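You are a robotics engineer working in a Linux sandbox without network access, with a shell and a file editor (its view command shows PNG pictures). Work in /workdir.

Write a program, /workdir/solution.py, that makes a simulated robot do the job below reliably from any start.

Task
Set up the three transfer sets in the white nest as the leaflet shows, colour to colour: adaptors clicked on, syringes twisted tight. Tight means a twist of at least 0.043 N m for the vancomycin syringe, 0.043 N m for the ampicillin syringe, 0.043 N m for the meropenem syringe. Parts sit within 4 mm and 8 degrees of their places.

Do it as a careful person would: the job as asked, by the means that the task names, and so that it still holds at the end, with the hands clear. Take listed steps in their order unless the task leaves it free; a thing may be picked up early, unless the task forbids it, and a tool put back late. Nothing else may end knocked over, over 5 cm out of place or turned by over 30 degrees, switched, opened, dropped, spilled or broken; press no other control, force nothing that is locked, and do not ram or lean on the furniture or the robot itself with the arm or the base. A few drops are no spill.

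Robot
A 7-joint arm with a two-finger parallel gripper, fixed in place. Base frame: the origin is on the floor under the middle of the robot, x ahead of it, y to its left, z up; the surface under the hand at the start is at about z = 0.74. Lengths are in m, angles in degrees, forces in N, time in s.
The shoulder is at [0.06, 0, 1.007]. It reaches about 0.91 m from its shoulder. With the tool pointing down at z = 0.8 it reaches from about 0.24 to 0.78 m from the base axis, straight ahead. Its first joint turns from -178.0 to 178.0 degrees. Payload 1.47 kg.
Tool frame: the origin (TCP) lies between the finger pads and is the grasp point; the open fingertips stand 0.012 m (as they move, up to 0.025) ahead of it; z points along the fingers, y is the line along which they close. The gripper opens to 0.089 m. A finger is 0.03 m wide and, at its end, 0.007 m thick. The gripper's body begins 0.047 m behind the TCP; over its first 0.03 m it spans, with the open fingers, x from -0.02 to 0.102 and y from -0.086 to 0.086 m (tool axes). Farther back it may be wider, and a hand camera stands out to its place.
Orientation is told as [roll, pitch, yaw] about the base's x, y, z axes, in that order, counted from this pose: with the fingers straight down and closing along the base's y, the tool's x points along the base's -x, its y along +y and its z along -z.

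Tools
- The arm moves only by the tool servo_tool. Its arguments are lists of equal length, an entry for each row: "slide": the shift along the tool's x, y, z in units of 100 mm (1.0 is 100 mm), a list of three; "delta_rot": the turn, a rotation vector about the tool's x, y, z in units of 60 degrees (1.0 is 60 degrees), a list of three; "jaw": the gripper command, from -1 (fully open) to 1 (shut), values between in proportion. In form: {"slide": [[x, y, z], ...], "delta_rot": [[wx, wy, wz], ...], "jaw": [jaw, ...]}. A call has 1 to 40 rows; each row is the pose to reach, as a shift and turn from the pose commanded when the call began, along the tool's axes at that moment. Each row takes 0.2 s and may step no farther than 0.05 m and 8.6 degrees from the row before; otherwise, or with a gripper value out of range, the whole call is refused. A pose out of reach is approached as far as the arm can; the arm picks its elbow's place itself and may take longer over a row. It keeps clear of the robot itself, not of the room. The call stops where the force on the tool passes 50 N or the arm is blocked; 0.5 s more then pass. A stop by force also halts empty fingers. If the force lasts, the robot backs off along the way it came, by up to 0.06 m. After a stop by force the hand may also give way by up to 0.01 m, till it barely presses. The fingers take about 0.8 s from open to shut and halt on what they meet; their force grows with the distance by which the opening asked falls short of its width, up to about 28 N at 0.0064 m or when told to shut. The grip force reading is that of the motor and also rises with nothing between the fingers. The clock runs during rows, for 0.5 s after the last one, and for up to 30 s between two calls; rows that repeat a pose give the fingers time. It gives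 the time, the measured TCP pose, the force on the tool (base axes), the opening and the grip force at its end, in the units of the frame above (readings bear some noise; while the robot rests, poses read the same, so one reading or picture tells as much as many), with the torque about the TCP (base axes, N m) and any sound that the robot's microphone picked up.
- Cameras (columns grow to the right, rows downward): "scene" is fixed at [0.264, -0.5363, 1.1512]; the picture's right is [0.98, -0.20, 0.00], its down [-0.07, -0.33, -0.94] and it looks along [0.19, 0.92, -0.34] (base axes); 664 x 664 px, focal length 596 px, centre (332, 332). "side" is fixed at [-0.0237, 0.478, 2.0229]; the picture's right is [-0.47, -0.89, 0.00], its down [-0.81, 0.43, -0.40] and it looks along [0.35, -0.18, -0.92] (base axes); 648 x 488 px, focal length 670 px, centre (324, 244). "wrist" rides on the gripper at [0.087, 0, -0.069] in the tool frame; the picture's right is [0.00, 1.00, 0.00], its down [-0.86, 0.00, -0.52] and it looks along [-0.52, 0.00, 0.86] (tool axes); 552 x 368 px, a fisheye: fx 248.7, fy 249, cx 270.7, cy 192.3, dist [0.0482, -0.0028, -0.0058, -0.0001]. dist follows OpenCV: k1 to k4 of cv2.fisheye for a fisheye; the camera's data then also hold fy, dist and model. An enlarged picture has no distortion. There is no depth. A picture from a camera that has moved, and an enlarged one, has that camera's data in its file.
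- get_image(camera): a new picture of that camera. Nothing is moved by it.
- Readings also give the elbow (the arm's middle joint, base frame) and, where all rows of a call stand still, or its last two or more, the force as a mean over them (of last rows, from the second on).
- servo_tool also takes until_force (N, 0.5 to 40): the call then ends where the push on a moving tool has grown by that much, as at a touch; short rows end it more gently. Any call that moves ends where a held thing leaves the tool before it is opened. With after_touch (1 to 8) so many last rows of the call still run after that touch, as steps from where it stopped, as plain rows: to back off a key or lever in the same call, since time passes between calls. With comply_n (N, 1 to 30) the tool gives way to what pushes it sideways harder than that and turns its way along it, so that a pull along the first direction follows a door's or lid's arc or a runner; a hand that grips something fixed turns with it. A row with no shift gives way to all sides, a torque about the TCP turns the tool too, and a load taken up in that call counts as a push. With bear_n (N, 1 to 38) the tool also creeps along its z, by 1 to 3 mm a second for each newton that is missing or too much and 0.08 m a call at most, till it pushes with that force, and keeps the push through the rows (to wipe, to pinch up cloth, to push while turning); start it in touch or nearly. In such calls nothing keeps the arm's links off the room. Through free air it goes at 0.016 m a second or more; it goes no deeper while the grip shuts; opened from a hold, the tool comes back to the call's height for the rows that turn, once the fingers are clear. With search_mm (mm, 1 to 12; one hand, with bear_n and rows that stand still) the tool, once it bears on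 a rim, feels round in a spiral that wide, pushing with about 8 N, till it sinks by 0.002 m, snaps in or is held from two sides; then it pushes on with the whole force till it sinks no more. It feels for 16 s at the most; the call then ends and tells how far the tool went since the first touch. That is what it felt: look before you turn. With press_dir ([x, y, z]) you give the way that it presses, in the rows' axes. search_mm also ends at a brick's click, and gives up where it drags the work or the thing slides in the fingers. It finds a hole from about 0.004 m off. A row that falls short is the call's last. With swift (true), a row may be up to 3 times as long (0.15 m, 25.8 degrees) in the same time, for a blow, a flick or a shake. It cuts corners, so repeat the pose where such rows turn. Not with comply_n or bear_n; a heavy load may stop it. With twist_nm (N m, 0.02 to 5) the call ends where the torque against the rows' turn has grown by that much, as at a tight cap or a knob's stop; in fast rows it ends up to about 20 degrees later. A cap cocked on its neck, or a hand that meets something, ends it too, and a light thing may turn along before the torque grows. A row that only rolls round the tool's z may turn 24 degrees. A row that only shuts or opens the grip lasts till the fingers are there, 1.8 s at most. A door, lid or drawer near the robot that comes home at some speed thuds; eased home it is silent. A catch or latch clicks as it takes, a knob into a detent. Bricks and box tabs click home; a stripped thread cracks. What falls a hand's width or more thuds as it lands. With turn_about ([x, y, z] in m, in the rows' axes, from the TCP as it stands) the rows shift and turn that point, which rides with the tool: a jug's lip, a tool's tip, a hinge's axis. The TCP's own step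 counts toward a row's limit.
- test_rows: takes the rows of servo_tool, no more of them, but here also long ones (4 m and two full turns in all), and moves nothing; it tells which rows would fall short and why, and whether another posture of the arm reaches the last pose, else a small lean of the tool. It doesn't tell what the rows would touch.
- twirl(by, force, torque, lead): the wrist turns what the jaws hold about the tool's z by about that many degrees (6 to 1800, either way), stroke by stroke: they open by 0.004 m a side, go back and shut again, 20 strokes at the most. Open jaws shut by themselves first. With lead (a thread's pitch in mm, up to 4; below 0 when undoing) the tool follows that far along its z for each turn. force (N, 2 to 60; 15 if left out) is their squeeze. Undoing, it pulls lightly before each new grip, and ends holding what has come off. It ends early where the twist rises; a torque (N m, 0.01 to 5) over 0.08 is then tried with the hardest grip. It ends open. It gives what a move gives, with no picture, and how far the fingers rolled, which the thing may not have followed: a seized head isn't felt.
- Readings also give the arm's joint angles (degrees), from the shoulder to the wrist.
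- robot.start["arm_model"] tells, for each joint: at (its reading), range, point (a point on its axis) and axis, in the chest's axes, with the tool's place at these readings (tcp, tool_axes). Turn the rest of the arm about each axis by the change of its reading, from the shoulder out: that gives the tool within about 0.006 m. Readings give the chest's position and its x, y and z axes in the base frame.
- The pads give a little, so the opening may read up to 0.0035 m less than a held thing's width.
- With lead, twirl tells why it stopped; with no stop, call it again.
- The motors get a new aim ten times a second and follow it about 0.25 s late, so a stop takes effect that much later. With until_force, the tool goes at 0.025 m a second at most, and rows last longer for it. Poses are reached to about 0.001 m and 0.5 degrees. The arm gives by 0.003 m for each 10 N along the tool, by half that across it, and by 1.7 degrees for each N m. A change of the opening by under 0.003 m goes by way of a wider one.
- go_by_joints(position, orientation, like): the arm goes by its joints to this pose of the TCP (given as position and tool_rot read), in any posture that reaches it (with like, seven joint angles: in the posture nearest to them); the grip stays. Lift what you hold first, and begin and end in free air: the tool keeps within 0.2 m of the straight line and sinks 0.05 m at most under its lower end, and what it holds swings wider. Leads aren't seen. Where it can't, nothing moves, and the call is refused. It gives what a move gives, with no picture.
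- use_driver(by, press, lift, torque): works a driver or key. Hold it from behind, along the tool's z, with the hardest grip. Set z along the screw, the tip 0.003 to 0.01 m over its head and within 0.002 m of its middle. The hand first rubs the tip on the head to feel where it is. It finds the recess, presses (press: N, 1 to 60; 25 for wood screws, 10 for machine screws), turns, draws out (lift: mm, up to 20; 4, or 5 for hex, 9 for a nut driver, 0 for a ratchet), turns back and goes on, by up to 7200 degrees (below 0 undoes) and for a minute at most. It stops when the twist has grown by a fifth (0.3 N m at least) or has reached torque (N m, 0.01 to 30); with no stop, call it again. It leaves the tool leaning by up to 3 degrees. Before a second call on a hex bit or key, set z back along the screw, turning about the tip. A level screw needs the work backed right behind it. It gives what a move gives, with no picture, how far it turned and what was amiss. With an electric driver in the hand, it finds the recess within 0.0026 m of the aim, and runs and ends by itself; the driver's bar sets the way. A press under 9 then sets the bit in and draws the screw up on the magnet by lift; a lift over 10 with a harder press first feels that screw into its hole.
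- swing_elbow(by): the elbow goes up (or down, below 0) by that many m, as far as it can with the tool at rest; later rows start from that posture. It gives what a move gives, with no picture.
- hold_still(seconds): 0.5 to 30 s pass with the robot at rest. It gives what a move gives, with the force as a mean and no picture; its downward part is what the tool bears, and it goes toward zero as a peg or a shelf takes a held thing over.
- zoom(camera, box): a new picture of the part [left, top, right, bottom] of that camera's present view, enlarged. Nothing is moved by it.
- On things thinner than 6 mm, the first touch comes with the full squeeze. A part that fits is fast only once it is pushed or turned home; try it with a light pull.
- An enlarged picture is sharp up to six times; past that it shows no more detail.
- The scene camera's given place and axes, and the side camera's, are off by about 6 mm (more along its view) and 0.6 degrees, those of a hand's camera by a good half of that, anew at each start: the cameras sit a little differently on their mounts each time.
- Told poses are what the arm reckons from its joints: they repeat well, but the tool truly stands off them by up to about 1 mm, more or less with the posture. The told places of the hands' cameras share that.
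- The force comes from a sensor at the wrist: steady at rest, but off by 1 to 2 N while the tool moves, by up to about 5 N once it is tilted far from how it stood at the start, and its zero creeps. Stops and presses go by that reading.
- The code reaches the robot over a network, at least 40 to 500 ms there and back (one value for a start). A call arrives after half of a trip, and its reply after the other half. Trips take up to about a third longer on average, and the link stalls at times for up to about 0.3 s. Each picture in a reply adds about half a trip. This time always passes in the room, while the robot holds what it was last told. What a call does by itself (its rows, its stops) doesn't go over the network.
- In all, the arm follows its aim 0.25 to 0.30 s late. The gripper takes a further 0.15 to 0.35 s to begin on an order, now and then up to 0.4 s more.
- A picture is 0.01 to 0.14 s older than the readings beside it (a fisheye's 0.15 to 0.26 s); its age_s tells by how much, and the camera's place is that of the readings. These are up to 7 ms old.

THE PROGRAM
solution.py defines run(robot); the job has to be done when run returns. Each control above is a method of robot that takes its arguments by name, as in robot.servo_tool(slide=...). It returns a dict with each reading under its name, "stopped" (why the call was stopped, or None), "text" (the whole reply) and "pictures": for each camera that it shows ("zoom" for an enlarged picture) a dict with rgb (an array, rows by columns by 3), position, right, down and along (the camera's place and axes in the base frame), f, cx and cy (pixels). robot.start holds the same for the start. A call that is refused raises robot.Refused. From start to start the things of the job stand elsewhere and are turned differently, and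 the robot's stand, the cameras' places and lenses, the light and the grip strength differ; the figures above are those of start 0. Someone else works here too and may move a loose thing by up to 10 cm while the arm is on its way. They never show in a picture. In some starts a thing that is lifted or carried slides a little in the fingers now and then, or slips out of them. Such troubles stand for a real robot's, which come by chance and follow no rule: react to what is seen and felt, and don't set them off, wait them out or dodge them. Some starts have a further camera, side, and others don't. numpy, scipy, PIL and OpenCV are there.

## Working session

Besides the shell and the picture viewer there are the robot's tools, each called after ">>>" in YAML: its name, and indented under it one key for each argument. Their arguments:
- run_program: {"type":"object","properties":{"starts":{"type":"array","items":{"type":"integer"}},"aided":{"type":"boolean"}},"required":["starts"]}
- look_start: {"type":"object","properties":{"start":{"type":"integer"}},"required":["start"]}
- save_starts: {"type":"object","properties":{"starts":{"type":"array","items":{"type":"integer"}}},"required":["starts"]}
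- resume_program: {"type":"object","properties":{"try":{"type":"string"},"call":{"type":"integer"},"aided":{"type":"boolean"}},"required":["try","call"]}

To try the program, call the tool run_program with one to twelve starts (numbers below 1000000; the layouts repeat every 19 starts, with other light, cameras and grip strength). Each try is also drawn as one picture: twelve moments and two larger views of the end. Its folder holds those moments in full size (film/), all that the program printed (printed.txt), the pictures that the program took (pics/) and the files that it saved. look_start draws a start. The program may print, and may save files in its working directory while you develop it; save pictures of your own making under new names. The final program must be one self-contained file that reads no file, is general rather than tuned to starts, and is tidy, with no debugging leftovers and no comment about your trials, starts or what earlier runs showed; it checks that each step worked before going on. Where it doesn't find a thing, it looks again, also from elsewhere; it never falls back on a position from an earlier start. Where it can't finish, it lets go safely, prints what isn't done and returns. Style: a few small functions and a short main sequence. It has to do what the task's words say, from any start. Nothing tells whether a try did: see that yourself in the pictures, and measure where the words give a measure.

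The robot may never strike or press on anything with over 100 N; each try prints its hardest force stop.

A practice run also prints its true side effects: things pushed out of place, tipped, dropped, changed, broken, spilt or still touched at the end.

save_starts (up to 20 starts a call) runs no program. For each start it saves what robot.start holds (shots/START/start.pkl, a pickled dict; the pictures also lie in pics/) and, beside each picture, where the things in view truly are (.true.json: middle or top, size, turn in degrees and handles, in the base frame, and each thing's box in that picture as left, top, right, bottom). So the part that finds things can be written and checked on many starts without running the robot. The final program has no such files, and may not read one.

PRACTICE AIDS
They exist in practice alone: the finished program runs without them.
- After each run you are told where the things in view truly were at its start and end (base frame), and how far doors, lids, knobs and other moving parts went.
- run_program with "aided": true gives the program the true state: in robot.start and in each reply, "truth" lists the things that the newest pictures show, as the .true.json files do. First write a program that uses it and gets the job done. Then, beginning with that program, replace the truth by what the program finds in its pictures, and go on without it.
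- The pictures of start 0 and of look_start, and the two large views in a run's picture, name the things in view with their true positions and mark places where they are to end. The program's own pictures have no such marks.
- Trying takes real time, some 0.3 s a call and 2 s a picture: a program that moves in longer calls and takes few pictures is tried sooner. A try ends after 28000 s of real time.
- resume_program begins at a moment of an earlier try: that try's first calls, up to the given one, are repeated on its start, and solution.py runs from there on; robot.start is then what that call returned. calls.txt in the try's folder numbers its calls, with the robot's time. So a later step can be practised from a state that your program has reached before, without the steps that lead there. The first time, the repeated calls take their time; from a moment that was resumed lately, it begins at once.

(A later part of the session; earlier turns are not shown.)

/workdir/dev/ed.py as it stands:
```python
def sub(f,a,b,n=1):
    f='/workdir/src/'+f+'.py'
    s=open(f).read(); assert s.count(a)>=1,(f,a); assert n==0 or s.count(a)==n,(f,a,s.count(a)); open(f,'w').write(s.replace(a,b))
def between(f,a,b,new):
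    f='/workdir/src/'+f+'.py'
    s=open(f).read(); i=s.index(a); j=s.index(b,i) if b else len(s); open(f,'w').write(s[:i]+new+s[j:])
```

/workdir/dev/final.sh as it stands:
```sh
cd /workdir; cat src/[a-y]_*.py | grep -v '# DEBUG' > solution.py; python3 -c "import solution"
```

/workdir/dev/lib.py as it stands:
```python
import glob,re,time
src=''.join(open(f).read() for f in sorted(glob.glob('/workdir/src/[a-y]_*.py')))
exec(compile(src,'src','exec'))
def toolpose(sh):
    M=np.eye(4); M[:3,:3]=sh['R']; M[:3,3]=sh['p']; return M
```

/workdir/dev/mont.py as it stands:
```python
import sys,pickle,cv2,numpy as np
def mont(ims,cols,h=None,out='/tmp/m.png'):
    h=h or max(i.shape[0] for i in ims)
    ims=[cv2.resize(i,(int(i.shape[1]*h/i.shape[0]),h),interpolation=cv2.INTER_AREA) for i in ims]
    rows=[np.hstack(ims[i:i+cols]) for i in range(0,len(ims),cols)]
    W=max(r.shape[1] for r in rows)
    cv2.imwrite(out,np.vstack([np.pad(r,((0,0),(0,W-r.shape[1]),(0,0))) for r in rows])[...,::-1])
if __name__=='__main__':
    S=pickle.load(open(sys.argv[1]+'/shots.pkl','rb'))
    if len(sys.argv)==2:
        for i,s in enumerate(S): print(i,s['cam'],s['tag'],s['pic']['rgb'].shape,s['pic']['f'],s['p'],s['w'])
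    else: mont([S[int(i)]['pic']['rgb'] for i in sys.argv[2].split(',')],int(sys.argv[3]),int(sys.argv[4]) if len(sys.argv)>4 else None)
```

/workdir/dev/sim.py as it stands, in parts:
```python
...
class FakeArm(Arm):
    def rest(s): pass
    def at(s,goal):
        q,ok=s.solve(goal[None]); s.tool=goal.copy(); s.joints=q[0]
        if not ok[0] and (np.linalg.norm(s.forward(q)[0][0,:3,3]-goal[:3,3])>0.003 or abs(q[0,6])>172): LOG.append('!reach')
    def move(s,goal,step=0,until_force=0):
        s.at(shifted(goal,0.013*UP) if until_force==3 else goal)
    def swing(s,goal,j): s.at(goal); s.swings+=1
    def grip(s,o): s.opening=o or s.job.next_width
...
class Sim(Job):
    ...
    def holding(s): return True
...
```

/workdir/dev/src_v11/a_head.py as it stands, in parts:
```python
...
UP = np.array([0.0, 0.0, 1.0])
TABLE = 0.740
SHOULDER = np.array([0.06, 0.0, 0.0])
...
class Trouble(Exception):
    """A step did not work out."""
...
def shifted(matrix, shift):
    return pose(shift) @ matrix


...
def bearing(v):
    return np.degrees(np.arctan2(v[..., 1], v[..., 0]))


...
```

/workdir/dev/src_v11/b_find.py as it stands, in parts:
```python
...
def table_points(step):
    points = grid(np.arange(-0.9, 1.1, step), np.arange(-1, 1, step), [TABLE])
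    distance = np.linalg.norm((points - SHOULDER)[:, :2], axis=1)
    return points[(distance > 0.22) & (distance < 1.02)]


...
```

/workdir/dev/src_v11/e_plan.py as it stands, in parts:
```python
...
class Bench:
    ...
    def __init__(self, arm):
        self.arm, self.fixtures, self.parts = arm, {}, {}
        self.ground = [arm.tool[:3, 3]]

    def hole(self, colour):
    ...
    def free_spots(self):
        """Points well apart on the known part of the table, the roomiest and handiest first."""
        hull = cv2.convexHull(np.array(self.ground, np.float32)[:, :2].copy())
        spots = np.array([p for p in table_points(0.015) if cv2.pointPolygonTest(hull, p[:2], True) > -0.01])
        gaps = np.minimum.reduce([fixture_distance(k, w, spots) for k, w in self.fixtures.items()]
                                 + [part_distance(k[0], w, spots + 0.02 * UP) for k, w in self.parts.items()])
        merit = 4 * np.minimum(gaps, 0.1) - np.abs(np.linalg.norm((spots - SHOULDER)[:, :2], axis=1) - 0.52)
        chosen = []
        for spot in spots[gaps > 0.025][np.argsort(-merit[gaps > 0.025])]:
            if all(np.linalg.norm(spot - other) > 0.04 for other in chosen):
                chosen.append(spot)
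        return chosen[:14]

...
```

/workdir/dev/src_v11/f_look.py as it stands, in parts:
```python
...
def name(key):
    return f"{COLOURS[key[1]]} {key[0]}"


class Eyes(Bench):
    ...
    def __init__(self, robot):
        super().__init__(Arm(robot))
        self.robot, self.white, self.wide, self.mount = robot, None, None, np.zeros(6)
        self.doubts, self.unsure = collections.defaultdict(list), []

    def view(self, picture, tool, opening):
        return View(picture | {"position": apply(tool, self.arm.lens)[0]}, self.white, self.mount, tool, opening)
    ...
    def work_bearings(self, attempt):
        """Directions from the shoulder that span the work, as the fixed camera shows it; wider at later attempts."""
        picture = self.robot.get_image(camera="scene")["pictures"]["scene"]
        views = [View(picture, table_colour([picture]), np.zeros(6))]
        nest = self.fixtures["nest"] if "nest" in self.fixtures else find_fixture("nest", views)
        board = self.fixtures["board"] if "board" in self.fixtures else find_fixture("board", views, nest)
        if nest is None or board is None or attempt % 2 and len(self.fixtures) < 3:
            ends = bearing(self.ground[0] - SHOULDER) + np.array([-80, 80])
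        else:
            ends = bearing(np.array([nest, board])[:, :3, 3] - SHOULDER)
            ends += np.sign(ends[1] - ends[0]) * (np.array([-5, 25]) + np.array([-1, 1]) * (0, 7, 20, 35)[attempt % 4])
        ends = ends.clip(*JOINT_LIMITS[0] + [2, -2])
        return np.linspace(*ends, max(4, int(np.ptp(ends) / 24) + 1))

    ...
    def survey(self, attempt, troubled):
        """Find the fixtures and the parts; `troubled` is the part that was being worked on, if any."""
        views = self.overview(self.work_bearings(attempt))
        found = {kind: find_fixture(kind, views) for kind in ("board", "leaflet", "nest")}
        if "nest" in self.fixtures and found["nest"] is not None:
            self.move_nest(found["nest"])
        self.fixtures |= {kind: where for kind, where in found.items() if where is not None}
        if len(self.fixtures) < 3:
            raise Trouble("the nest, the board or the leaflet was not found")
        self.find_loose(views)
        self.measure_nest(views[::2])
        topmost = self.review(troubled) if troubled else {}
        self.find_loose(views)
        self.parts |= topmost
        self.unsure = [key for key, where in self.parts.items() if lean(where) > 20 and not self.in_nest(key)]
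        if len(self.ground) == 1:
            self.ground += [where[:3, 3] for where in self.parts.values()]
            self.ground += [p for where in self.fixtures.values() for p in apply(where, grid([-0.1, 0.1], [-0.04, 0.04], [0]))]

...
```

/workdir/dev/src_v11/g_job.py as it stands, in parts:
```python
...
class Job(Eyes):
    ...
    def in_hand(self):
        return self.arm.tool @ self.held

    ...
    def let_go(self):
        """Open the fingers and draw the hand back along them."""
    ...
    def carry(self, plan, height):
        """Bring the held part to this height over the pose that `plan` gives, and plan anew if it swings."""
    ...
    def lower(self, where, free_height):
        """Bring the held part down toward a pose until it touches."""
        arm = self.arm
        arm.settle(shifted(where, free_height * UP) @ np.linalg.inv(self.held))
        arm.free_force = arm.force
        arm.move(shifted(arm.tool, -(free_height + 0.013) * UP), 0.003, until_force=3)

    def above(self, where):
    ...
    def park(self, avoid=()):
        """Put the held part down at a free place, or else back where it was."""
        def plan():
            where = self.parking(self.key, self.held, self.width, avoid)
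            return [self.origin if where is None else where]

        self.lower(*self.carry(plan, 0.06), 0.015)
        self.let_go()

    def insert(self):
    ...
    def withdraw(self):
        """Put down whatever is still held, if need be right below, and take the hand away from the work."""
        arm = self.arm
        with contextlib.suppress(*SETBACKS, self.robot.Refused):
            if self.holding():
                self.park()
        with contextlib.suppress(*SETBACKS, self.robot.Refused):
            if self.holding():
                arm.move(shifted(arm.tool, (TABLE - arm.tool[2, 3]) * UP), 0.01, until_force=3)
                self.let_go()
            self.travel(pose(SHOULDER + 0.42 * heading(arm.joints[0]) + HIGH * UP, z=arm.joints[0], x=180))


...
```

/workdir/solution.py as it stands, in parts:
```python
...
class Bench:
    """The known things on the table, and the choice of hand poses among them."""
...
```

View /tmp/m.png

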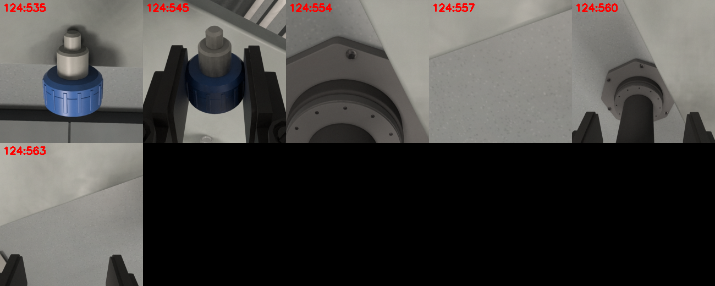

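```bash
cd /workdir/dev; export OMP_NUM_THREADS=1 OPENBLAS_NUM_THREADS=1; python3 - <<'E'
from ed import *
sub('e_plan','''        self.ground = [arm.tool[:3, 3]]
''','''        self.ground, self.voids = [], []  # points where things stood on the table, and points where none was felt
''')
sub('e_plan','''        """Points well apart on the known part of the table, the roomiest and handiest first."""''',
 '''        """Points well apart among the places where things stood, the roomiest and handiest first."""''')
sub('e_plan','''        spots = np.array([p for p in table_points(0.015) if cv2.pointPolygonTest(hull, p[:2], True) > -0.01])
''','''        spots = np.array([p for p in table_points(0.015) if cv2.pointPolygonTest(hull, p[:2], True) > 0
                          and all(np.linalg.norm((p - void)[:2]) > 0.1 for void in self.voids)])
''')
sub('f_look','''        self.doubts, self.unsure = collections.defaultdict(list), []
''','''        self.doubts, self.unsure = collections.defaultdict(list), []
        self.first_bearing = bearing(self.arm.tool[:3, 3] - SHOULDER)
''')
sub('f_look','''bearing(self.ground[0] - SHOULDER) + np.array''','''self.first_bearing + np.array''')
sub('f_look','''        if len(self.ground) == 1:
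''','''        if not self.ground:
''')
sub('g_job','''        """Bring the held part down toward a pose until it touches."""''','''        """Bring the held part down toward a pose; tells whether it has touched."""''')
sub('g_job','''        arm.move(shifted(arm.tool, -(free_height + 0.013) * UP), 0.003, until_force=3)
''','''        return bool(arm.move(shifted(arm.tool, -(free_height + 0.013) * UP), 0.003, until_force=3)["stopped"])
''')
sub('g_job','''        """Put the held part down at a free place, or else back where it was."""''',
 '''        """Put the held part down at a free place, or else back where it was; let go only once it is felt to rest."""''')
sub('g_job','''        self.lower(*self.carry(plan, 0.06), 0.015)
        self.let_go()
''','''        if not self.lower(*self.carry(plan, 0.06), 0.015):
            self.voids.append(self.in_hand()[:3, 3])
            self.arm.move(shifted(self.arm.tool, 0.06 * UP))
            raise Trouble(f"no table was felt under the {name(self.key)}")
        self.let_go()
''')
sub('g_job','''            if self.holding():
                arm.move(shifted(arm.tool, (TABLE - arm.tool[2, 3]) * UP), 0.01, until_force=3)
                self.let_go()
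''','''            if self.holding() and arm.move(shifted(arm.tool, (TABLE - arm.tool[2, 3]) * UP), 0.01, until_force=3)["stopped"]:
                self.let_go()
''')
s=open('sim.py').read()
s=s.replace("        s.at(shifted(goal,0.013*UP) if until_force==3 else goal)\n","        s.at(shifted(goal,0.013*UP) if until_force==3 else goal); return {'stopped':until_force==3}\n")
open('sim.py','w').write(s)
E
grep -n "ground" ../src/*.py | cut -c1-140; cat sim3.py | grep -n ground | cut -c1-200; timeout 500 python3 sim.py 8 17 18 2>&1 | sed 's/ ~[0-9]*//g; s/ !reach//g' | cut -d' ' -f1,2,5- ; for s in 7 21 23 34 35 37; do timeout 100 python3 sim4.py $s $((s+1)) | cut -c1-150; done
```

```text
../src/e_plan.py:85:        self.ground, self.voids = [], []  # points where things stood on the table, and points where none was felt
../src/e_plan.py:207:        hull = cv2.convexHull(np.array(self.ground, np.float32)[:, :2].copy())
../src/f_look.py:145:        if not self.ground:
../src/f_look.py:146:            self.ground += [where[:3, 3] for where in self.parts.values()]
../src/f_look.py:147:            self.ground += [p for where in self.fixtures.values() for p in apply(where, grid([-0.1, 0.1], [-0.04, 0.04]
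8 ok v1:0 v2:0 v0:75 park v0:30 a0:0 a1:0 a2:0 s0:0 s2:0 s1:10
17 ok v0:0 v1:0 v2:75 park v2:30 a0:0 a1:0 a2:0 s1:0 s0:0 s2:0
18 ok v0:0 v2:0 v1:0 a0:0 a1:0 a2:10 s2:0 s0:0 s1:110 park s1:70
3 7 ('adaptor', 2) at [-0.047 -0.017] lean 0 ok 46s 39 v0:0 park a2:0 park v0:0 a1:0 a2:0 a0:0
10 21 ('adaptor', 0) at [0.036 0.034] lean 0 ok 37s 38 v1:0 park a0:0 park v1:0 a0:0 a1:0 a2:10
11 23 ('adaptor', 0) at [-0.032 -0.031] lean 116 ok 34s 32 v1:0 park a0:90 park v1:0 a1:0 a0:60
17 34 ('vial', 0) at [ 0.027 -0.015] lean 90 ok 22s 27 v2:15 park v0:75 v2:0 v1:0
17 35 ('adaptor', 0) at [ 0.094 -0.028] lean 116 ok 20s 19 a0:135 park a2:0 a0:75
18 37 ('adaptor', 0) at [ 0.043 -0.013] lean 0 ok 33s 33 v1:0 park a0:10 park v1:0 a0:0 a1:0
```

```bash
cd /workdir; cp -r src dev/src_v12; sh dev/final.sh; cp solution.py /tmp/final_v12.py; cat >> solution.py <<'E'

_spots = Bench.free_spots
def _first_off_table(self):
    return _spots(self) if self.voids else [np.array([0.2, 0.47, TABLE]), np.array([0.16, 0.45, TABLE])]
Bench.free_spots = _first_off_table
E
sed -n 256,258p runs/043_start145/calls.txt
```

```text
256 384.4 s go_by_joints
257 385.4 s hold_still
258 385.5 s get_image
```

>>> resume_program:
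  try: "runs/043_start145"
  call: 258
  aided: false

```text
start 145: the program ran to its end; ended at 2395 s after 1102 calls; force stops 0; side effects: none; picture: runs/044_start145/film.png
truly, at the start (base frame, m): vial nest middle [0.616, 0.088, 0.755], turned -113.0 degrees; open vancomycin vial middle [0.469, 0.191, 0.776], turned 12.0 degrees; open ampicillin vial middle [0.631, 0.294, 0.779], turned -164.0 degrees; open meropenem vial middle [0.658, 0.602, 0.776], turned 112.0 degrees; blue vial adaptor middle [0.423, 0.46, 0.758], turned -65.0 degrees; vancomycin syringe middle [0.569, 0.263, 0.797], turned 97.0 degrees; green vial adaptor middle [0.554, 0.573, 0.758], turned 142.0 degrees; ampicillin syringe middle [0.397, 0.292, 0.797], turned 11.0 degrees; red vial adaptor middle [0.515, 0.367, 0.764], turned 21.0 degrees; meropenem syringe middle [0.413, 0.349, 0.797], turned 118.0 degrees
truly, at the end (base frame, m): vial nest middle [0.616, 0.088, 0.755], turned -113.0 degrees; open vancomycin vial middle [0.652, 0.156, 0.787], turned -41.0 degrees; open ampicillin vial middle [0.622, 0.087, 0.787], turned 117.0 degrees; open meropenem vial middle [0.593, 0.018, 0.787], turned 32.0 degrees; blue vial adaptor middle [0.652, 0.156, 0.832], turned -167.0 degrees; vancomycin syringe middle [0.651, 0.155, 0.9], turned -113.0 degrees; green vial adaptor middle [0.622, 0.087, 0.832], turned 139.0 degrees; ampicillin syringe middle [0.622, 0.086, 0.9], turned -113.0 degrees; red vial adaptor middle [0.593, 0.018, 0.832], turned -74.0 degrees; meropenem syringe middle [0.593, 0.017, 0.9], turned -113.0 degrees; transfer batch leaflet middle [0.818, 0.233, 0.873], turned -91.0 degrees
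Looking again: the blue adaptor is not where it was thought to be.
Looking again: no table was felt under the green adaptor.
Looking again: the green adaptor is not where it was thought to be.
The blue syringe is tight: the last twist was 0.119 N m.
The green syringe is tight: the last twist was 0.100 N m.
The red syringe is tight: the last twist was 0.111 N m.
All three sets are fitted and tight.
```

```bash
cd /workdir; sh dev/final.sh; md5sum solution.py /tmp/final_v12.py; tail -n 20 solution.py
```

```text
c1d872052330c4dcf27f18873e18504f  solution.py
c1d872052330c4dcf27f18873e18504f  /tmp/final_v12.py
            if self.holding() and arm.move(shifted(arm.tool, (TABLE - arm.tool[2, 3]) * UP), 0.01, until_force=3)["stopped"]:
                self.let_go()
            self.travel(pose(SHOULDER + 0.42 * heading(arm.joints[0]) + HIGH * UP, z=arm.joints[0], x=180))


def run(robot):
    job = Job(robot)
    job.arm.move(shifted(job.arm.tool, max(HIGH - job.arm.tool[2, 3], 0) * UP))
    for attempt in range(ATTEMPTS):
        try:
            if job.holding():
                job.park()
            job.survey(attempt, job.current)
            job.work()
            break
        except (*SETBACKS, robot.Refused) as trouble:
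            print(f"Looking again: {trouble}.")
    job.withdraw()
    left = [name(key) for key in PARTS if key not in job.done]
    print("Not done: " + ", ".join(left) if left else "All three sets are fitted and tight.")
```

>>> run_program:
  starts: [155,156,157,158,159,160,161,162,164,169,170,171]
  aided: false

```text
start 155: the program ran to its end; ended at 850 s after 510 calls; force stops 0; side effects: none; picture: runs/045_start155/film.png
truly, at the start (base frame, m): vial nest middle [0.491, 0.406, 0.755], turned 135.0 degrees; open vancomycin vial middle [0.307, 0.806, 0.776], turned -178.0 degrees; open ampicillin vial middle [0.362, 0.606, 0.78], turned -100.0 degrees; open meropenem vial middle [0.182, 0.754, 0.779], turned 118.0 degrees; blue vial adaptor middle [0.146, 0.418, 0.758], turned -114.0 degrees; vancomycin syringe middle [0.407, 0.56, 0.797], turned 172.0 degrees; green vial adaptor middle [0.08, 0.544, 0.758], turned -145.0 degrees; ampicillin syringe middle [0.235, 0.364, 0.797], turned -92.0 degrees; red vial adaptor middle [0.279, 0.418, 0.758], turned 148.0 degrees; meropenem syringe middle [0.187, 0.511, 0.803], turned -102.0 degrees; transfer set board middle [0.209, 0.597, 0.763], turned -45.0 degrees; transfer batch leaflet middle [0.544, 0.615, 0.873], turned -45.0 degrees
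truly, at the end (base frame, m): vial nest middle [0.49, 0.405, 0.755], turned 134.0 degrees; open vancomycin vial middle [0.538, 0.349, 0.787], turned 23.0 degrees; open ampicillin vial middle [0.486, 0.401, 0.787], turned 13.0 degrees; open meropenem vial middle [0.433, 0.455, 0.787], turned -87.0 degrees; blue vial adaptor middle [0.538, 0.348, 0.832], turned -9.0 degrees; vancomycin syringe middle [0.538, 0.348, 0.9], turned -45.0 degrees; green vial adaptor middle [0.486, 0.401, 0.832], turned 125.0 degrees; ampicillin syringe middle [0.486, 0.402, 0.9], turned 135.0 degrees; red vial adaptor middle [0.433, 0.455, 0.832], turned -61.0 degrees; meropenem syringe middle [0.433, 0.455, 0.9], turned -45.0 degrees; transfer batch leaflet middle [0.544, 0.615, 0.873], turned -45.0 degrees
The blue syringe is tight: the last twist was 0.100 N m.
The red syringe is tight: the last twist was 0.121 N m.
The green syringe is tight: the last twist was 0.099 N m.
All three sets are fitted and tight.

start 156: the program ran to its end; ended at 874 s after 505 calls; force stops 0; side effects: none; picture: runs/045_start156/film.png
truly, at the start (base frame, m): vial nest middle [0.634, 0.047, 0.755], turned 122.0 degrees; open vancomycin vial middle [0.281, 0.257, 0.776], turned 73.0 degrees; open ampicillin vial middle [0.242, 0.39, 0.776], turned 142.0 degrees; open meropenem vial middle [0.381, 0.279, 0.782], turned 148.0 degrees; blue vial adaptor middle [0.484, 0.417, 0.758], turned 154.0 degrees; vancomycin syringe middle [0.423, 0.094, 0.797], turned -43.0 degrees; green vial adaptor middle [0.362, 0.515, 0.758], turned -91.0 degrees; ampicillin syringe middle [0.489, 0.501, 0.797], turned -109.0 degrees; red vial adaptor middle [0.649, 0.203, 0.758], turned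 -78.0 degrees; meropenem syringe middle [0.279, 0.338, 0.797], turned -136.0 degrees; transfer set board middle [0.421, 0.315, 0.763], turned -45.0 degrees
truly, at the end (base frame, m): vial nest middle [0.634, 0.047, 0.755], turned 122.0 degrees; open vancomycin vial middle [0.669, -0.019, 0.787], turned -160.0 degrees; open ampicillin vial middle [0.63, 0.043, 0.787], turned -28.0 degrees; open meropenem vial middle [0.588, 0.107, 0.787], turned -70.0 degrees; blue vial adaptor middle [0.669, -0.019, 0.832], turned 52.0 degrees; vancomycin syringe middle [0.669, -0.019, 0.9], turned 123.0 degrees; green vial adaptor middle [0.629, 0.043, 0.832], turned -179.0 degrees; ampicillin syringe middle [0.629, 0.043, 0.9], turned 123.0 degrees; red vial adaptor middle [0.588, 0.107, 0.832], turned 105.0 degrees; meropenem syringe middle [0.588, 0.107, 0.9], turned -57.0 degrees; transfer set board middle [0.421, 0.315, 0.763], turned -45.0 degrees; transfer batch leaflet middle [0.798, 0.268, 0.873], turned -44.0 degrees
The blue syringe is tight: the last twist was 0.090 N m.
The red syringe is tight: the last twist was 0.110 N m.
The green syringe is tight: the last twist was 0.109 N m.
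All three sets are fitted and tight.

start 157: the program ran to its end; ended at 906 s after 483 calls; force stops 0; side effects: none; picture: runs/045_start157/film.png
truly, at the start (base frame, m): vial nest middle [0.569, 0.077, 0.755], turned -96.0 degrees; open vancomycin vial middle [0.391, 0.144, 0.776], turned 3.0 degrees; open ampicillin vial middle [0.298, 0.421, 0.776], turned -25.0 degrees; open meropenem vial middle [0.231, 0.351, 0.776], turned 30.0 degrees; blue vial adaptor middle [0.383, 0.298, 0.764], turned -47.0 degrees; vancomycin syringe middle [0.646, 0.245, 0.797], turned -71.0 degrees; green vial adaptor middle [0.542, 0.478, 0.758], turned 40.0 degrees; ampicillin syringe middle [0.32, 0.211, 0.797], turned -140.0 degrees; red vial adaptor middle [0.68, 0.175, 0.758], turned -26.0 degrees; meropenem syringe middle [0.388, 0.515, 0.797], turned -35.0 degrees; transfer set board middle [0.434, 0.315, 0.763], turned -45.0 degrees; transfer batch leaflet middle [0.775, 0.312, 0.873], turned -43.0 degrees
truly, at the end (base frame, m): vial nest middle [0.569, 0.077, 0.755], turned -95.0 degrees; open vancomycin vial middle [0.583, 0.152, 0.787], turned -30.0 degrees; open ampicillin vial middle [0.576, 0.076, 0.787], turned -104.0 degrees; open meropenem vial middle [0.569, 0.002, 0.787], turned -79.0 degrees; blue vial adaptor middle [0.583, 0.152, 0.832], turned -112.0 degrees; vancomycin syringe middle [0.583, 0.151, 0.9], turned 85.0 degrees; green vial adaptor middle [0.575, 0.076, 0.832], turned -101.0 degrees; ampicillin syringe middle [0.575, 0.076, 0.9], turned 85.0 degrees; red vial adaptor middle [0.569, 0.002, 0.832], turned -31.0 degrees; meropenem syringe middle [0.569, 0.002, 0.9], turned 85.0 degrees; transfer set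 board middle [0.434, 0.315, 0.763], turned -45.0 degrees
The blue syringe is tight: the last twist was 0.110 N m.
The green syringe is tight: the last twist was 0.089 N m.
The red syringe is tight: the last twist was 0.118 N m.
All three sets are fitted and tight.

start 158: the program ran to its end; ended at 986 s after 593 calls; force stops 0; side effects: none; picture: runs/045_start158/film.png
truly, at the start (base frame, m): vial nest middle [0.433, 0.408, 0.755], turned 59.0 degrees; open vancomycin vial middle [0.21, 0.59, 0.782], turned -102.0 degrees; open ampicillin vial middle [0.307, 0.449, 0.776], turned -138.0 degrees; open meropenem vial middle [0.059, 0.777, 0.776], turned 172.0 degrees; blue vial adaptor middle [0.221, 0.476, 0.758], turned 7.0 degrees; vancomycin syringe middle [0.262, 0.544, 0.797], turned 174.0 degrees; green vial adaptor middle [0.365, 0.578, 0.758], turned 31.0 degrees; ampicillin syringe middle [0.144, 0.532, 0.797], turned 18.0 degrees; red vial adaptor middle [0.151, 0.668, 0.764], turned -35.0 degrees; meropenem syringe middle [0.3, 0.625, 0.803], turned -93.0 degrees; transfer set board middle [0.209, 0.668, 0.763], turned -45.0 degrees; transfer batch leaflet middle [0.54, 0.666, 0.873], turned -40.0 degrees
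truly, at the end (base frame, m): vial nest middle [0.433, 0.408, 0.755], turned 59.0 degrees; open vancomycin vial middle [0.39, 0.348, 0.787], turned -145.0 degrees; open ampicillin vial middle [0.428, 0.412, 0.787], turned 106.0 degrees; open meropenem vial middle [0.466, 0.477, 0.787], turned 26.0 degrees; blue vial adaptor middle [0.39, 0.348, 0.832], turned -144.0 degrees; vancomycin syringe middle [0.389, 0.347, 0.9], turned 59.0 degrees; green vial adaptor middle [0.428, 0.412, 0.832], turned 16.0 degrees; ampicillin syringe middle [0.427, 0.412, 0.9], turned -121.0 degrees; red vial adaptor middle [0.466, 0.477, 0.832], turned -170.0 degrees; meropenem syringe middle [0.466, 0.477, 0.9], turned 59.0 degrees
The red syringe is tight: the last twist was 0.091 N m.
The blue syringe is tight: the last twist was 0.121 N m.
The green syringe is tight: the last twist was 0.111 N m.
All three sets are fitted and tight.

start 159: the program ran to its end; ended at 1090 s after 569 calls; force stops 0; side effects: none; picture: runs/045_start159/film.png
truly, at the start (base frame, m): vial nest middle [0.603, 0.088, 0.755], turned -71.0 degrees; open vancomycin vial middle [0.715, 0.166, 0.776], turned -47.0 degrees; open ampicillin vial middle [0.668, 0.213, 0.776], turned 133.0 degrees; open meropenem vial middle [0.355, 0.482, 0.776], turned 16.0 degrees; blue vial adaptor middle [0.504, 0.502, 0.758], turned 144.0 degrees; vancomycin syringe middle [0.473, 0.55, 0.797], turned 67.0 degrees; green vial adaptor middle [0.453, 0.171, 0.761], turned -129.0 degrees; ampicillin syringe middle [0.204, 0.353, 0.797], turned 69.0 degrees; red vial adaptor middle [0.329, 0.293, 0.764], turned 13.0 degrees; meropenem syringe middle [0.274, 0.406, 0.797], turned 106.0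 degrees; transfer set board middle [0.421, 0.315, 0.763], turned -45.0 degrees; transfer batch leaflet middle [0.756, 0.332, 0.873], turned -45.0 degrees
truly, at the end (base frame, m): vial nest middle [0.603, 0.088, 0.755], turned -71.0 degrees; open vancomycin vial middle [0.584, 0.161, 0.787], turned -13.0 degrees; open ampicillin vial middle [0.608, 0.09, 0.787], turned 45.0 degrees; open meropenem vial middle [0.632, 0.019, 0.787], turned 130.0 degrees; blue vial adaptor middle [0.584, 0.161, 0.832], turned -168.0 degrees; vancomycin syringe middle [0.584, 0.161, 0.9], turned -72.0 degrees; green vial adaptor middle [0.608, 0.09, 0.832], turned 153.0 degrees; ampicillin syringe middle [0.608, 0.09, 0.9], turned -71.0 degrees; red vial adaptor middle [0.632, 0.019, 0.832], turned 137.0 degrees; meropenem syringe middle [0.632, 0.019, 0.9], turned 109.0 degrees
Looking again: the green vial is not where it was thought to be.
The blue syringe is tight: the last twist was 0.089 N m.
The red syringe is tight: the last twist was 0.071 N m.
The green syringe is tight: the last twist was 0.090 N m.
All three sets are fitted and tight.

start 160: the program ran to its end; ended at 1076 s after 597 calls; force stops 0; side effects: none; picture: runs/045_start160/film.png
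truly, at the start (base frame, m): vial nest middle [0.578, 0.062, 0.755], turned -140.0 degrees; open vancomycin vial middle [0.33, 0.183, 0.761], turned -50.0 degrees; open ampicillin vial middle [0.446, 0.426, 0.776], turned 170.0 degrees; open meropenem vial middle [0.356, 0.343, 0.776], turned -164.0 degrees; blue vial adaptor middle [0.552, 0.197, 0.764], turned -138.0 degrees; vancomycin syringe middle [0.486, 0.117, 0.803], turned -57.0 degrees; green vial adaptor middle [0.531, 0.4, 0.758], turned -142.0 degrees; ampicillin syringe middle [0.774, 0.063, 0.797], turned -2.0 degrees; red vial adaptor middle [0.726, -0.03, 0.758], turned 56.0 degrees; meropenem syringe middle [0.417, 0.277, 0.803], turned -24.0 degrees; transfer set board middle [0.491, 0.244, 0.763], turned -45.0 degrees
truly, at the end (base frame, m): vial nest middle [0.578, 0.062, 0.755], turned -140.0 degrees; open vancomycin vial middle [0.64, 0.107, 0.787], turned -73.0 degrees; open ampicillin vial middle [0.583, 0.058, 0.787], turned 33.0 degrees; open meropenem vial middle [0.526, 0.009, 0.787], turned 44.0 degrees; blue vial adaptor middle [0.64, 0.107, 0.832], turned 129.0 degrees; vancomycin syringe middle [0.64, 0.107, 0.9], turned -140.0 degrees; green vial adaptor middle [0.583, 0.058, 0.832], turned -13.0 degrees; ampicillin syringe middle [0.583, 0.058, 0.9], turned -139.0 degrees; red vial adaptor middle [0.526, 0.009, 0.832], turned -23.0 degrees; meropenem syringe middle [0.526, 0.01, 0.9], turned -139.0 degrees; transfer set board middle [0.491, 0.244, 0.763], turned -45.0 degrees
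Looking again: the fingers did not get hold of the green adaptor.
The blue syringe is tight: the last twist was 0.120 N m.
The red syringe is tight: the last twist was 0.110 N m.
The green syringe is tight: the last twist was 0.081 N m.
All three sets are fitted and tight.

start 161: the program ran to its end; ended at 1002 s after 519 calls; force stops 0; side effects: none; picture: runs/045_start161/film.png
truly, at the start (base frame, m): vial nest middle [0.715, 0.017, 0.755], turned -141.0 degrees; open vancomycin vial middle [0.342, 0.343, 0.776], turned 127.0 degrees; open ampicillin vial middle [0.497, 0.115, 0.782], turned 53.0 degrees; open meropenem vial middle [0.509, 0.29, 0.782], turned -55.0 degrees; blue vial adaptor middle [0.52, 0.523, 0.758], turned -23.0 degrees; vancomycin syringe middle [0.664, 0.219, 0.797], turned 113.0 degrees; green vial adaptor middle [0.277, 0.234, 0.758], turned -112.0 degrees; ampicillin syringe middle [0.55, 0.386, 0.797], turned 116.0 degrees; red vial adaptor middle [0.54, 0.066, 0.758], turned 130.0 degrees; meropenem syringe middle [0.452, 0.187, 0.803], turned -61.0 degrees; transfer set board middle [0.492, 0.244, 0.763], turned -45.0 degrees
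truly, at the end (base frame, m): vial nest middle [0.715, 0.017, 0.755], turned -141.0 degrees; open vancomycin vial middle [0.777, 0.06, 0.787], turned 63.0 degrees; open ampicillin vial middle [0.72, 0.013, 0.787], turned 4.0 degrees; open meropenem vial middle [0.661, -0.034, 0.787], turned -148.0 degrees; blue vial adaptor middle [0.777, 0.06, 0.832], turned -119.0 degrees; vancomycin syringe middle [0.777, 0.059, 0.9], turned 39.0 degrees; green vial adaptor middle [0.72, 0.013, 0.832], turned 120.0 degrees; ampicillin syringe middle [0.72, 0.013, 0.9], turned -141.0 degrees; red vial adaptor middle [0.661, -0.034, 0.832], turned 35.0 degrees; meropenem syringe middle [0.661, -0.035, 0.9], turned -141.0 degrees; transfer set board middle [0.492, 0.244, 0.763], turned -45.0 degrees
The blue syringe is tight: the last twist was 0.129 N m.
The red syringe is tight: the last twist was 0.130 N m.
The green syringe is tight: the last twist was 0.120 N m.
All three sets are fitted and tight.

start 162: the program ran to its end; ended at 912 s after 564 calls; force stops 0; side effects: none; picture: runs/045_start162/film.png
truly, at the start (base frame, m): vial nest middle [0.565, 0.086, 0.755], turned -104.0 degrees; open vancomycin vial middle [0.444, 0.116, 0.776], turned 109.0 degrees; open ampicillin vial middle [0.549, 0.498, 0.78], turned 106.0 degrees; open meropenem vial middle [0.383, 0.367, 0.776], turned -89.0 degrees; blue vial adaptor middle [0.435, 0.366, 0.764], turned 168.0 degrees; vancomycin syringe middle [0.561, 0.436, 0.803], turned -4.0 degrees; green vial adaptor middle [0.408, 0.463, 0.762], turned -9.0 degrees; ampicillin syringe middle [0.406, 0.31, 0.797], turned -67.0 degrees; red vial adaptor middle [0.638, 0.41, 0.758], turned -51.0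 degrees; meropenem syringe middle [0.433, 0.516, 0.797], turned 37.0 degrees; transfer set board middle [0.52, 0.375, 0.763], turned -90.0 degrees; transfer batch leaflet middle [0.763, 0.116, 0.873], turned -89.0 degrees
truly, at the end (base frame, m): vial nest middle [0.565, 0.086, 0.755], turned -104.0 degrees; open vancomycin vial middle [0.588, 0.157, 0.787], turned 56.0 degrees; open ampicillin vial middle [0.571, 0.085, 0.787], turned -11.0 degrees; open meropenem vial middle [0.553, 0.011, 0.787], turned 123.0 degrees; blue vial adaptor middle [0.588, 0.157, 0.832], turned 71.0 degrees; vancomycin syringe middle [0.588, 0.158, 0.9], turned -104.0 degrees; green vial adaptor middle [0.571, 0.085, 0.832], turned 99.0 degrees; ampicillin syringe middle [0.571, 0.085, 0.9], turned 76.0 degrees; red vial adaptor middle [0.553, 0.011, 0.832], turned -94.0 degrees; meropenem syringe middle [0.553, 0.011, 0.9], turned -104.0 degrees; transfer batch leaflet middle [0.763, 0.116, 0.873], turned -89.0 degrees; transfer set board middle [0.52, 0.375, 0.763], turned -90.0 degrees
Looking again: the blue vial slipped out.
The blue syringe is tight: the last twist was 0.099 N m.
The green syringe is tight: the last twist was 0.120 N m.
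The red syringe is tight: the last twist was 0.100 N m.
All three sets are fitted and tight.

start 164: the program ran to its end; ended at 812 s after 482 calls; force stops 0; side effects: none; picture: runs/045_start164/film.png
truly, at the start (base frame, m): vial nest middle [0.616, 0.088, 0.755], turned -113.0 degrees; open vancomycin vial middle [0.469, 0.191, 0.776], turned 12.0 degrees; open ampicillin vial middle [0.631, 0.294, 0.779], turned -164.0 degrees; open meropenem vial middle [0.658, 0.602, 0.776], turned 112.0 degrees; blue vial adaptor middle [0.423, 0.46, 0.758], turned -65.0 degrees; vancomycin syringe middle [0.569, 0.263, 0.797], turned 97.0 degrees; green vial adaptor middle [0.554, 0.573, 0.758], turned 142.0 degrees; ampicillin syringe middle [0.397, 0.292, 0.797], turned 11.0 degrees; red vial adaptor middle [0.515, 0.367, 0.764], turned 21.0 degrees; meropenem syringe middle [0.413, 0.349, 0.797], turned 118.0 degrees
truly, at the end (base frame, m): vial nest middle [0.616, 0.088, 0.755], turned -113.0 degrees; open vancomycin vial middle [0.651, 0.156, 0.787], turned -38.0 degrees; open ampicillin vial middle [0.622, 0.086, 0.787], turned 133.0 degrees; open meropenem vial middle [0.592, 0.018, 0.787], turned 32.0 degrees; blue vial adaptor middle [0.651, 0.156, 0.832], turned -163.0 degrees; vancomycin syringe middle [0.651, 0.156, 0.9], turned -112.0 degrees; green vial adaptor middle [0.622, 0.086, 0.832], turned 46.0 degrees; ampicillin syringe middle [0.622, 0.087, 0.9], turned -113.0 degrees; red vial adaptor middle [0.593, 0.018, 0.832], turned -76.0 degrees; meropenem syringe middle [0.593, 0.018, 0.9], turned -113.0 degrees; transfer batch leaflet middle [0.818, 0.233, 0.873], turned -91.0 degrees
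The blue syringe is tight: the last twist was 0.120 N m.
The green syringe is tight: the last twist was 0.132 N m.
The red syringe is tight: the last twist was 0.110 N m.
All three sets are fitted and tight.

start 169: the program ran to its end; ended at 952 s after 535 calls; force stops 0; side effects: none; picture: runs/045_start169/film.png
truly, at the start (base frame, m): vial nest middle [0.522, -0.001, 0.755], turned 97.0 degrees; open vancomycin vial middle [0.361, 0.373, 0.776], turned -45.0 degrees; open ampicillin vial middle [0.404, 0.23, 0.78], turned 59.0 degrees; open meropenem vial middle [0.601, 0.159, 0.761], turned -169.0 degrees; blue vial adaptor middle [0.414, 0.471, 0.758], turned 2.0 degrees; vancomycin syringe middle [0.619, 0.076, 0.797], turned 159.0 degrees; green vial adaptor middle [0.415, 0.153, 0.758], turned -98.0 degrees; ampicillin syringe middle [0.408, 0.091, 0.797], turned -11.0 degrees; red vial adaptor middle [0.586, 0.486, 0.758], turned -105.0 degrees; meropenem syringe middle [0.491, 0.335, 0.803], turned -173.0 degrees; transfer set board middle [0.52, 0.326, 0.763], turned -90.0 degrees; transfer batch leaflet middle [0.77, 0.1, 0.873], turned -90.0 degrees
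truly, at the end (base frame, m): vial nest middle [0.522, -0.001, 0.755], turned 97.0 degrees; open vancomycin vial middle [0.526, -0.076, 0.787], turned -156.0 degrees; open ampicillin vial middle [0.516, -0.003, 0.787], turned 147.0 degrees; open meropenem vial middle [0.507, 0.073, 0.787], turned -178.0 degrees; blue vial adaptor middle [0.526, -0.076, 0.832], turned -113.0 degrees; vancomycin syringe middle [0.526, -0.076, 0.9], turned 97.0 degrees; green vial adaptor middle [0.516, -0.003, 0.832], turned -17.0 degrees; ampicillin syringe middle [0.516, -0.003, 0.9], turned 97.0 degrees; red vial adaptor middle [0.507, 0.073, 0.832], turned -174.0 degrees; meropenem syringe middle [0.507, 0.073, 0.9], turned 97.0 degrees; transfer batch leaflet middle [0.77, 0.1, 0.873], turned -90.0 degrees
The green syringe is tight: the last twist was 0.100 N m.
The blue syringe is tight: the last twist was 0.120 N m.
The red syringe is tight: the last twist was 0.110 N m.
All three sets are fitted and tight.

start 170: the program ran to its end; ended at 1159 s after 635 calls; force stops 0; side effects: none; picture: runs/045_start170/film.png
truly, at the start (base frame, m): vial nest middle [0.351, 0.326, 0.755], turned -126.0 degrees; open vancomycin vial middle [-0.014, 0.696, 0.776], turned 169.0 degrees; open ampicillin vial middle [0.282, 0.501, 0.776], turned 120.0 degrees; open meropenem vial middle [-0.032, 0.582, 0.776], turned -158.0 degrees; blue vial adaptor middle [0.246, 0.37, 0.758], turned 6.0 degrees; vancomycin syringe middle [0.116, 0.656, 0.804], turned 40.0 degrees; green vial adaptor middle [0.208, 0.414, 0.758], turned 108.0 degrees; ampicillin syringe middle [0.195, 0.78, 0.75], turned -15.0 degrees; red vial adaptor middle [0.062, 0.482, 0.758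], turned 104.0 degrees; meropenem syringe middle [0.023, 0.521, 0.797], turned -165.0 degrees; transfer batch leaflet middle [0.473, 0.598, 0.873], turned -40.0 degrees; transfer set board middle [0.138, 0.597, 0.763], turned -45.0 degrees
truly, at the end (base frame, m): vial nest middle [0.351, 0.326, 0.755], turned -126.0 degrees; open vancomycin vial middle [0.4, 0.385, 0.787], turned 19.0 degrees; open ampicillin vial middle [0.357, 0.323, 0.787], turned 12.0 degrees; open meropenem vial middle [0.313, 0.262, 0.787], turned 50.0 degrees; blue vial adaptor middle [0.4, 0.385, 0.832], turned -135.0 degrees; vancomycin syringe middle [0.4, 0.385, 0.9], turned -125.0 degrees; green vial adaptor middle [0.357, 0.323, 0.832], turned -3.0 degrees; ampicillin syringe middle [0.357, 0.323, 0.9], turned -125.0 degrees; red vial adaptor middle [0.313, 0.262, 0.832], turned 84.0 degrees; meropenem syringe middle [0.313, 0.262, 0.9], turned 55.0 degrees; transfer batch leaflet middle [0.473, 0.598, 0.873], turned -40.0 degrees
The red syringe is tight: the last twist was 0.100 N m.
The blue syringe is tight: the last twist was 0.110 N m.
The green syringe is tight: the last twist was 0.098 N m.
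All three sets are fitted and tight.

start 171: the program ran to its end; ended at 1292 s after 696 calls; force stops 0; side effects: none; picture: runs/045_start171/film.png
truly, at the start (base frame, m): vial nest middle [0.468, 0.022, 0.755], turned -176.0 degrees; open vancomycin vial middle [0.429, 0.159, 0.776], turned -133.0 degrees; open ampicillin vial middle [0.428, 0.531, 0.776], turned -113.0 degrees; open meropenem vial middle [0.551, 0.163, 0.776], turned -167.0 degrees; blue vial adaptor middle [0.333, 0.262, 0.758], turned -158.0 degrees; vancomycin syringe middle [0.625, 0.53, 0.797], turned 11.0 degrees; green vial adaptor middle [0.422, 0.423, 0.764], turned 21.0 degrees; ampicillin syringe middle [0.717, 0.473, 0.797], turned -167.0 degrees; red vial adaptor middle [0.634, 0.315, 0.761], turned 115.0 degrees; meropenem syringe middle [0.464, 0.314, 0.803], turned -169.0 degrees; transfer set board middle [0.52, 0.375, 0.763], turned -90.0 degrees
truly, at the end (base frame, m): vial nest middle [0.468, 0.022, 0.755], turned -176.0 degrees; open vancomycin vial middle [0.544, 0.021, 0.787], turned 84.0 degrees; open ampicillin vial middle [0.47, 0.016, 0.787], turned 103.0 degrees; open meropenem vial middle [0.394, 0.01, 0.787], turned 67.0 degrees; blue vial adaptor middle [0.544, 0.021, 0.832], turned 42.0 degrees; vancomycin syringe middle [0.544, 0.021, 0.9], turned -176.0 degrees; green vial adaptor middle [0.47, 0.016, 0.832], turned -125.0 degrees; ampicillin syringe middle [0.469, 0.016, 0.9], turned -175.0 degrees; red vial adaptor middle [0.394, 0.01, 0.832], turned -178.0 degrees; meropenem syringe middle [0.394, 0.01, 0.9], turned 4.0 degrees; transfer batch leaflet middle [0.762, 0.141, 0.873], turned -90.0 degrees
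The red syringe is tight: the last twist was 0.099 N m.
The blue syringe is tight: the last twist was 0.121 N m.
Looking again: the green syringe is not where it was thought to be.
The green syringe is tight: the last twist was 0.109 N m.
All three sets are fitted and tight.
```

```bash
cd /workdir && md5sum solution.py /tmp/final_v12.py && wc -l solution.py && ls runs | tail -20 && ls runs/045_start171 && cat runs/045_start171/printed.txt | head -60
```

```text
c1d872052330c4dcf27f18873e18504f  solution.py
c1d872052330c4dcf27f18873e18504f  /tmp/final_v12.py
1600 solution.py
043_start148
043_start149
043_start150
043_start151
043_start152
043_start153
043_start154
044_start145
045_start155
045_start156
045_start157
045_start158
045_start159
045_start160
045_start161
045_start162
045_start164
045_start169
045_start170
045_start171
calls.txt
film
film.png
pics
printed.txt
solution.py
The red syringe is tight: the last twist was 0.099 N m.
The blue syringe is tight: the last twist was 0.121 N m.
Looking again: the green syringe is not where it was thought to be.
The green syringe is tight: the last twist was 0.109 N m.
All three sets are fitted and tight.
```

```bash
cd /workdir && cat dev/pm.py | head -40; for d in runs/045_start*; do echo "== $d"; cat $d/printed.txt | head -30; done
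```

```text
import sys,glob,os,cv2,numpy as np
sys.path.insert(0,'/workdir/dev')
from mont import mont
ims=[]
for spec in sys.argv[1:]:
    run,a,b=spec.split(':')
    for f in sorted(glob.glob(f'/workdir/runs/{run}/pics/*.png')):
        n=int(os.path.basename(f).split('_')[0])
        if int(a)<=n<=int(b):
            im=cv2.imread(f)[...,::-1].copy(); im=cv2.resize(im,(int(im.shape[1]*260/im.shape[0]),260),interpolation=cv2.INTER_AREA)
            cv2.putText(im,f"{run[-3:]}:{n}",(5,20),0,0.6,(255,0,0),2); ims.append(im)
mont(ims,5,260)
print(len(ims))
== runs/045_start155
The blue syringe is tight: the last twist was 0.100 N m.
The red syringe is tight: the last twist was 0.121 N m.
The green syringe is tight: the last twist was 0.099 N m.
All three sets are fitted and tight.
== runs/045_start156
The blue syringe is tight: the last twist was 0.090 N m.
The red syringe is tight: the last twist was 0.110 N m.
The green syringe is tight: the last twist was 0.109 N m.
All three sets are fitted and tight.
== runs/045_start157
The blue syringe is tight: the last twist was 0.110 N m.
The green syringe is tight: the last twist was 0.089 N m.
The red syringe is tight: the last twist was 0.118 N m.
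All three sets are fitted and tight.
== runs/045_start158
The red syringe is tight: the last twist was 0.091 N m.
The blue syringe is tight: the last twist was 0.121 N m.
The green syringe is tight: the last twist was 0.111 N m.
All three sets are fitted and tight.
== runs/045_start159
Looking again: the green vial is not where it was thought to be.
The blue syringe is tight: the last twist was 0.089 N m.
The red syringe is tight: the last twist was 0.071 N m.
The green syringe is tight: the last twist was 0.090 N m.
All three sets are fitted and tight.
== runs/045_start160
Looking again: the fingers did not get hold of the green adaptor.
The blue syringe is tight: the last twist was 0.120 N m.
The red syringe is tight: the last twist was 0.110 N m.
The green syringe is tight: the last twist was 0.081 N m.
All three sets are fitted and tight.
== runs/045_start161
The blue syringe is tight: the last twist was 0.129 N m.
The red syringe is tight: the last twist was 0.130 N m.
The green syringe is tight: the last twist was 0.120 N m.
All three sets are fitted and tight.
== runs/045_start162
Looking again: the blue vial slipped out.
The blue syringe is tight: the last twist was 0.099 N m.
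The green syringe is tight: the last twist was 0.120 N m.
The red syringe is tight: the last twist was 0.100 N m.
All three sets are fitted and tight.
== runs/045_start164
The blue syringe is tight: the last twist was 0.120 N m.
The green syringe is tight: the last twist was 0.132 N m.
The red syringe is tight: the last twist was 0.110 N m.
All three sets are fitted and tight.
== runs/045_start169
The green syringe is tight: the last twist was 0.100 N m.
The blue syringe is tight: the last twist was 0.120 N m.
The red syringe is tight: the last twist was 0.110 N m.
All three sets are fitted and tight.
== runs/045_start170
The red syringe is tight: the last twist was 0.100 N m.
The blue syringe is tight: the last twist was 0.110 N m.
The green syringe is tight: the last twist was 0.098 N m.
All three sets are fitted and tight.
== runs/045_start171
The red syringe is tight: the last twist was 0.099 N m.
The blue syringe is tight: the last twist was 0.121 N m.
Looking again: the green syringe is not where it was thought to be.
The green syringe is tight: the last twist was 0.109 N m.
All three sets are fitted and tight.
```

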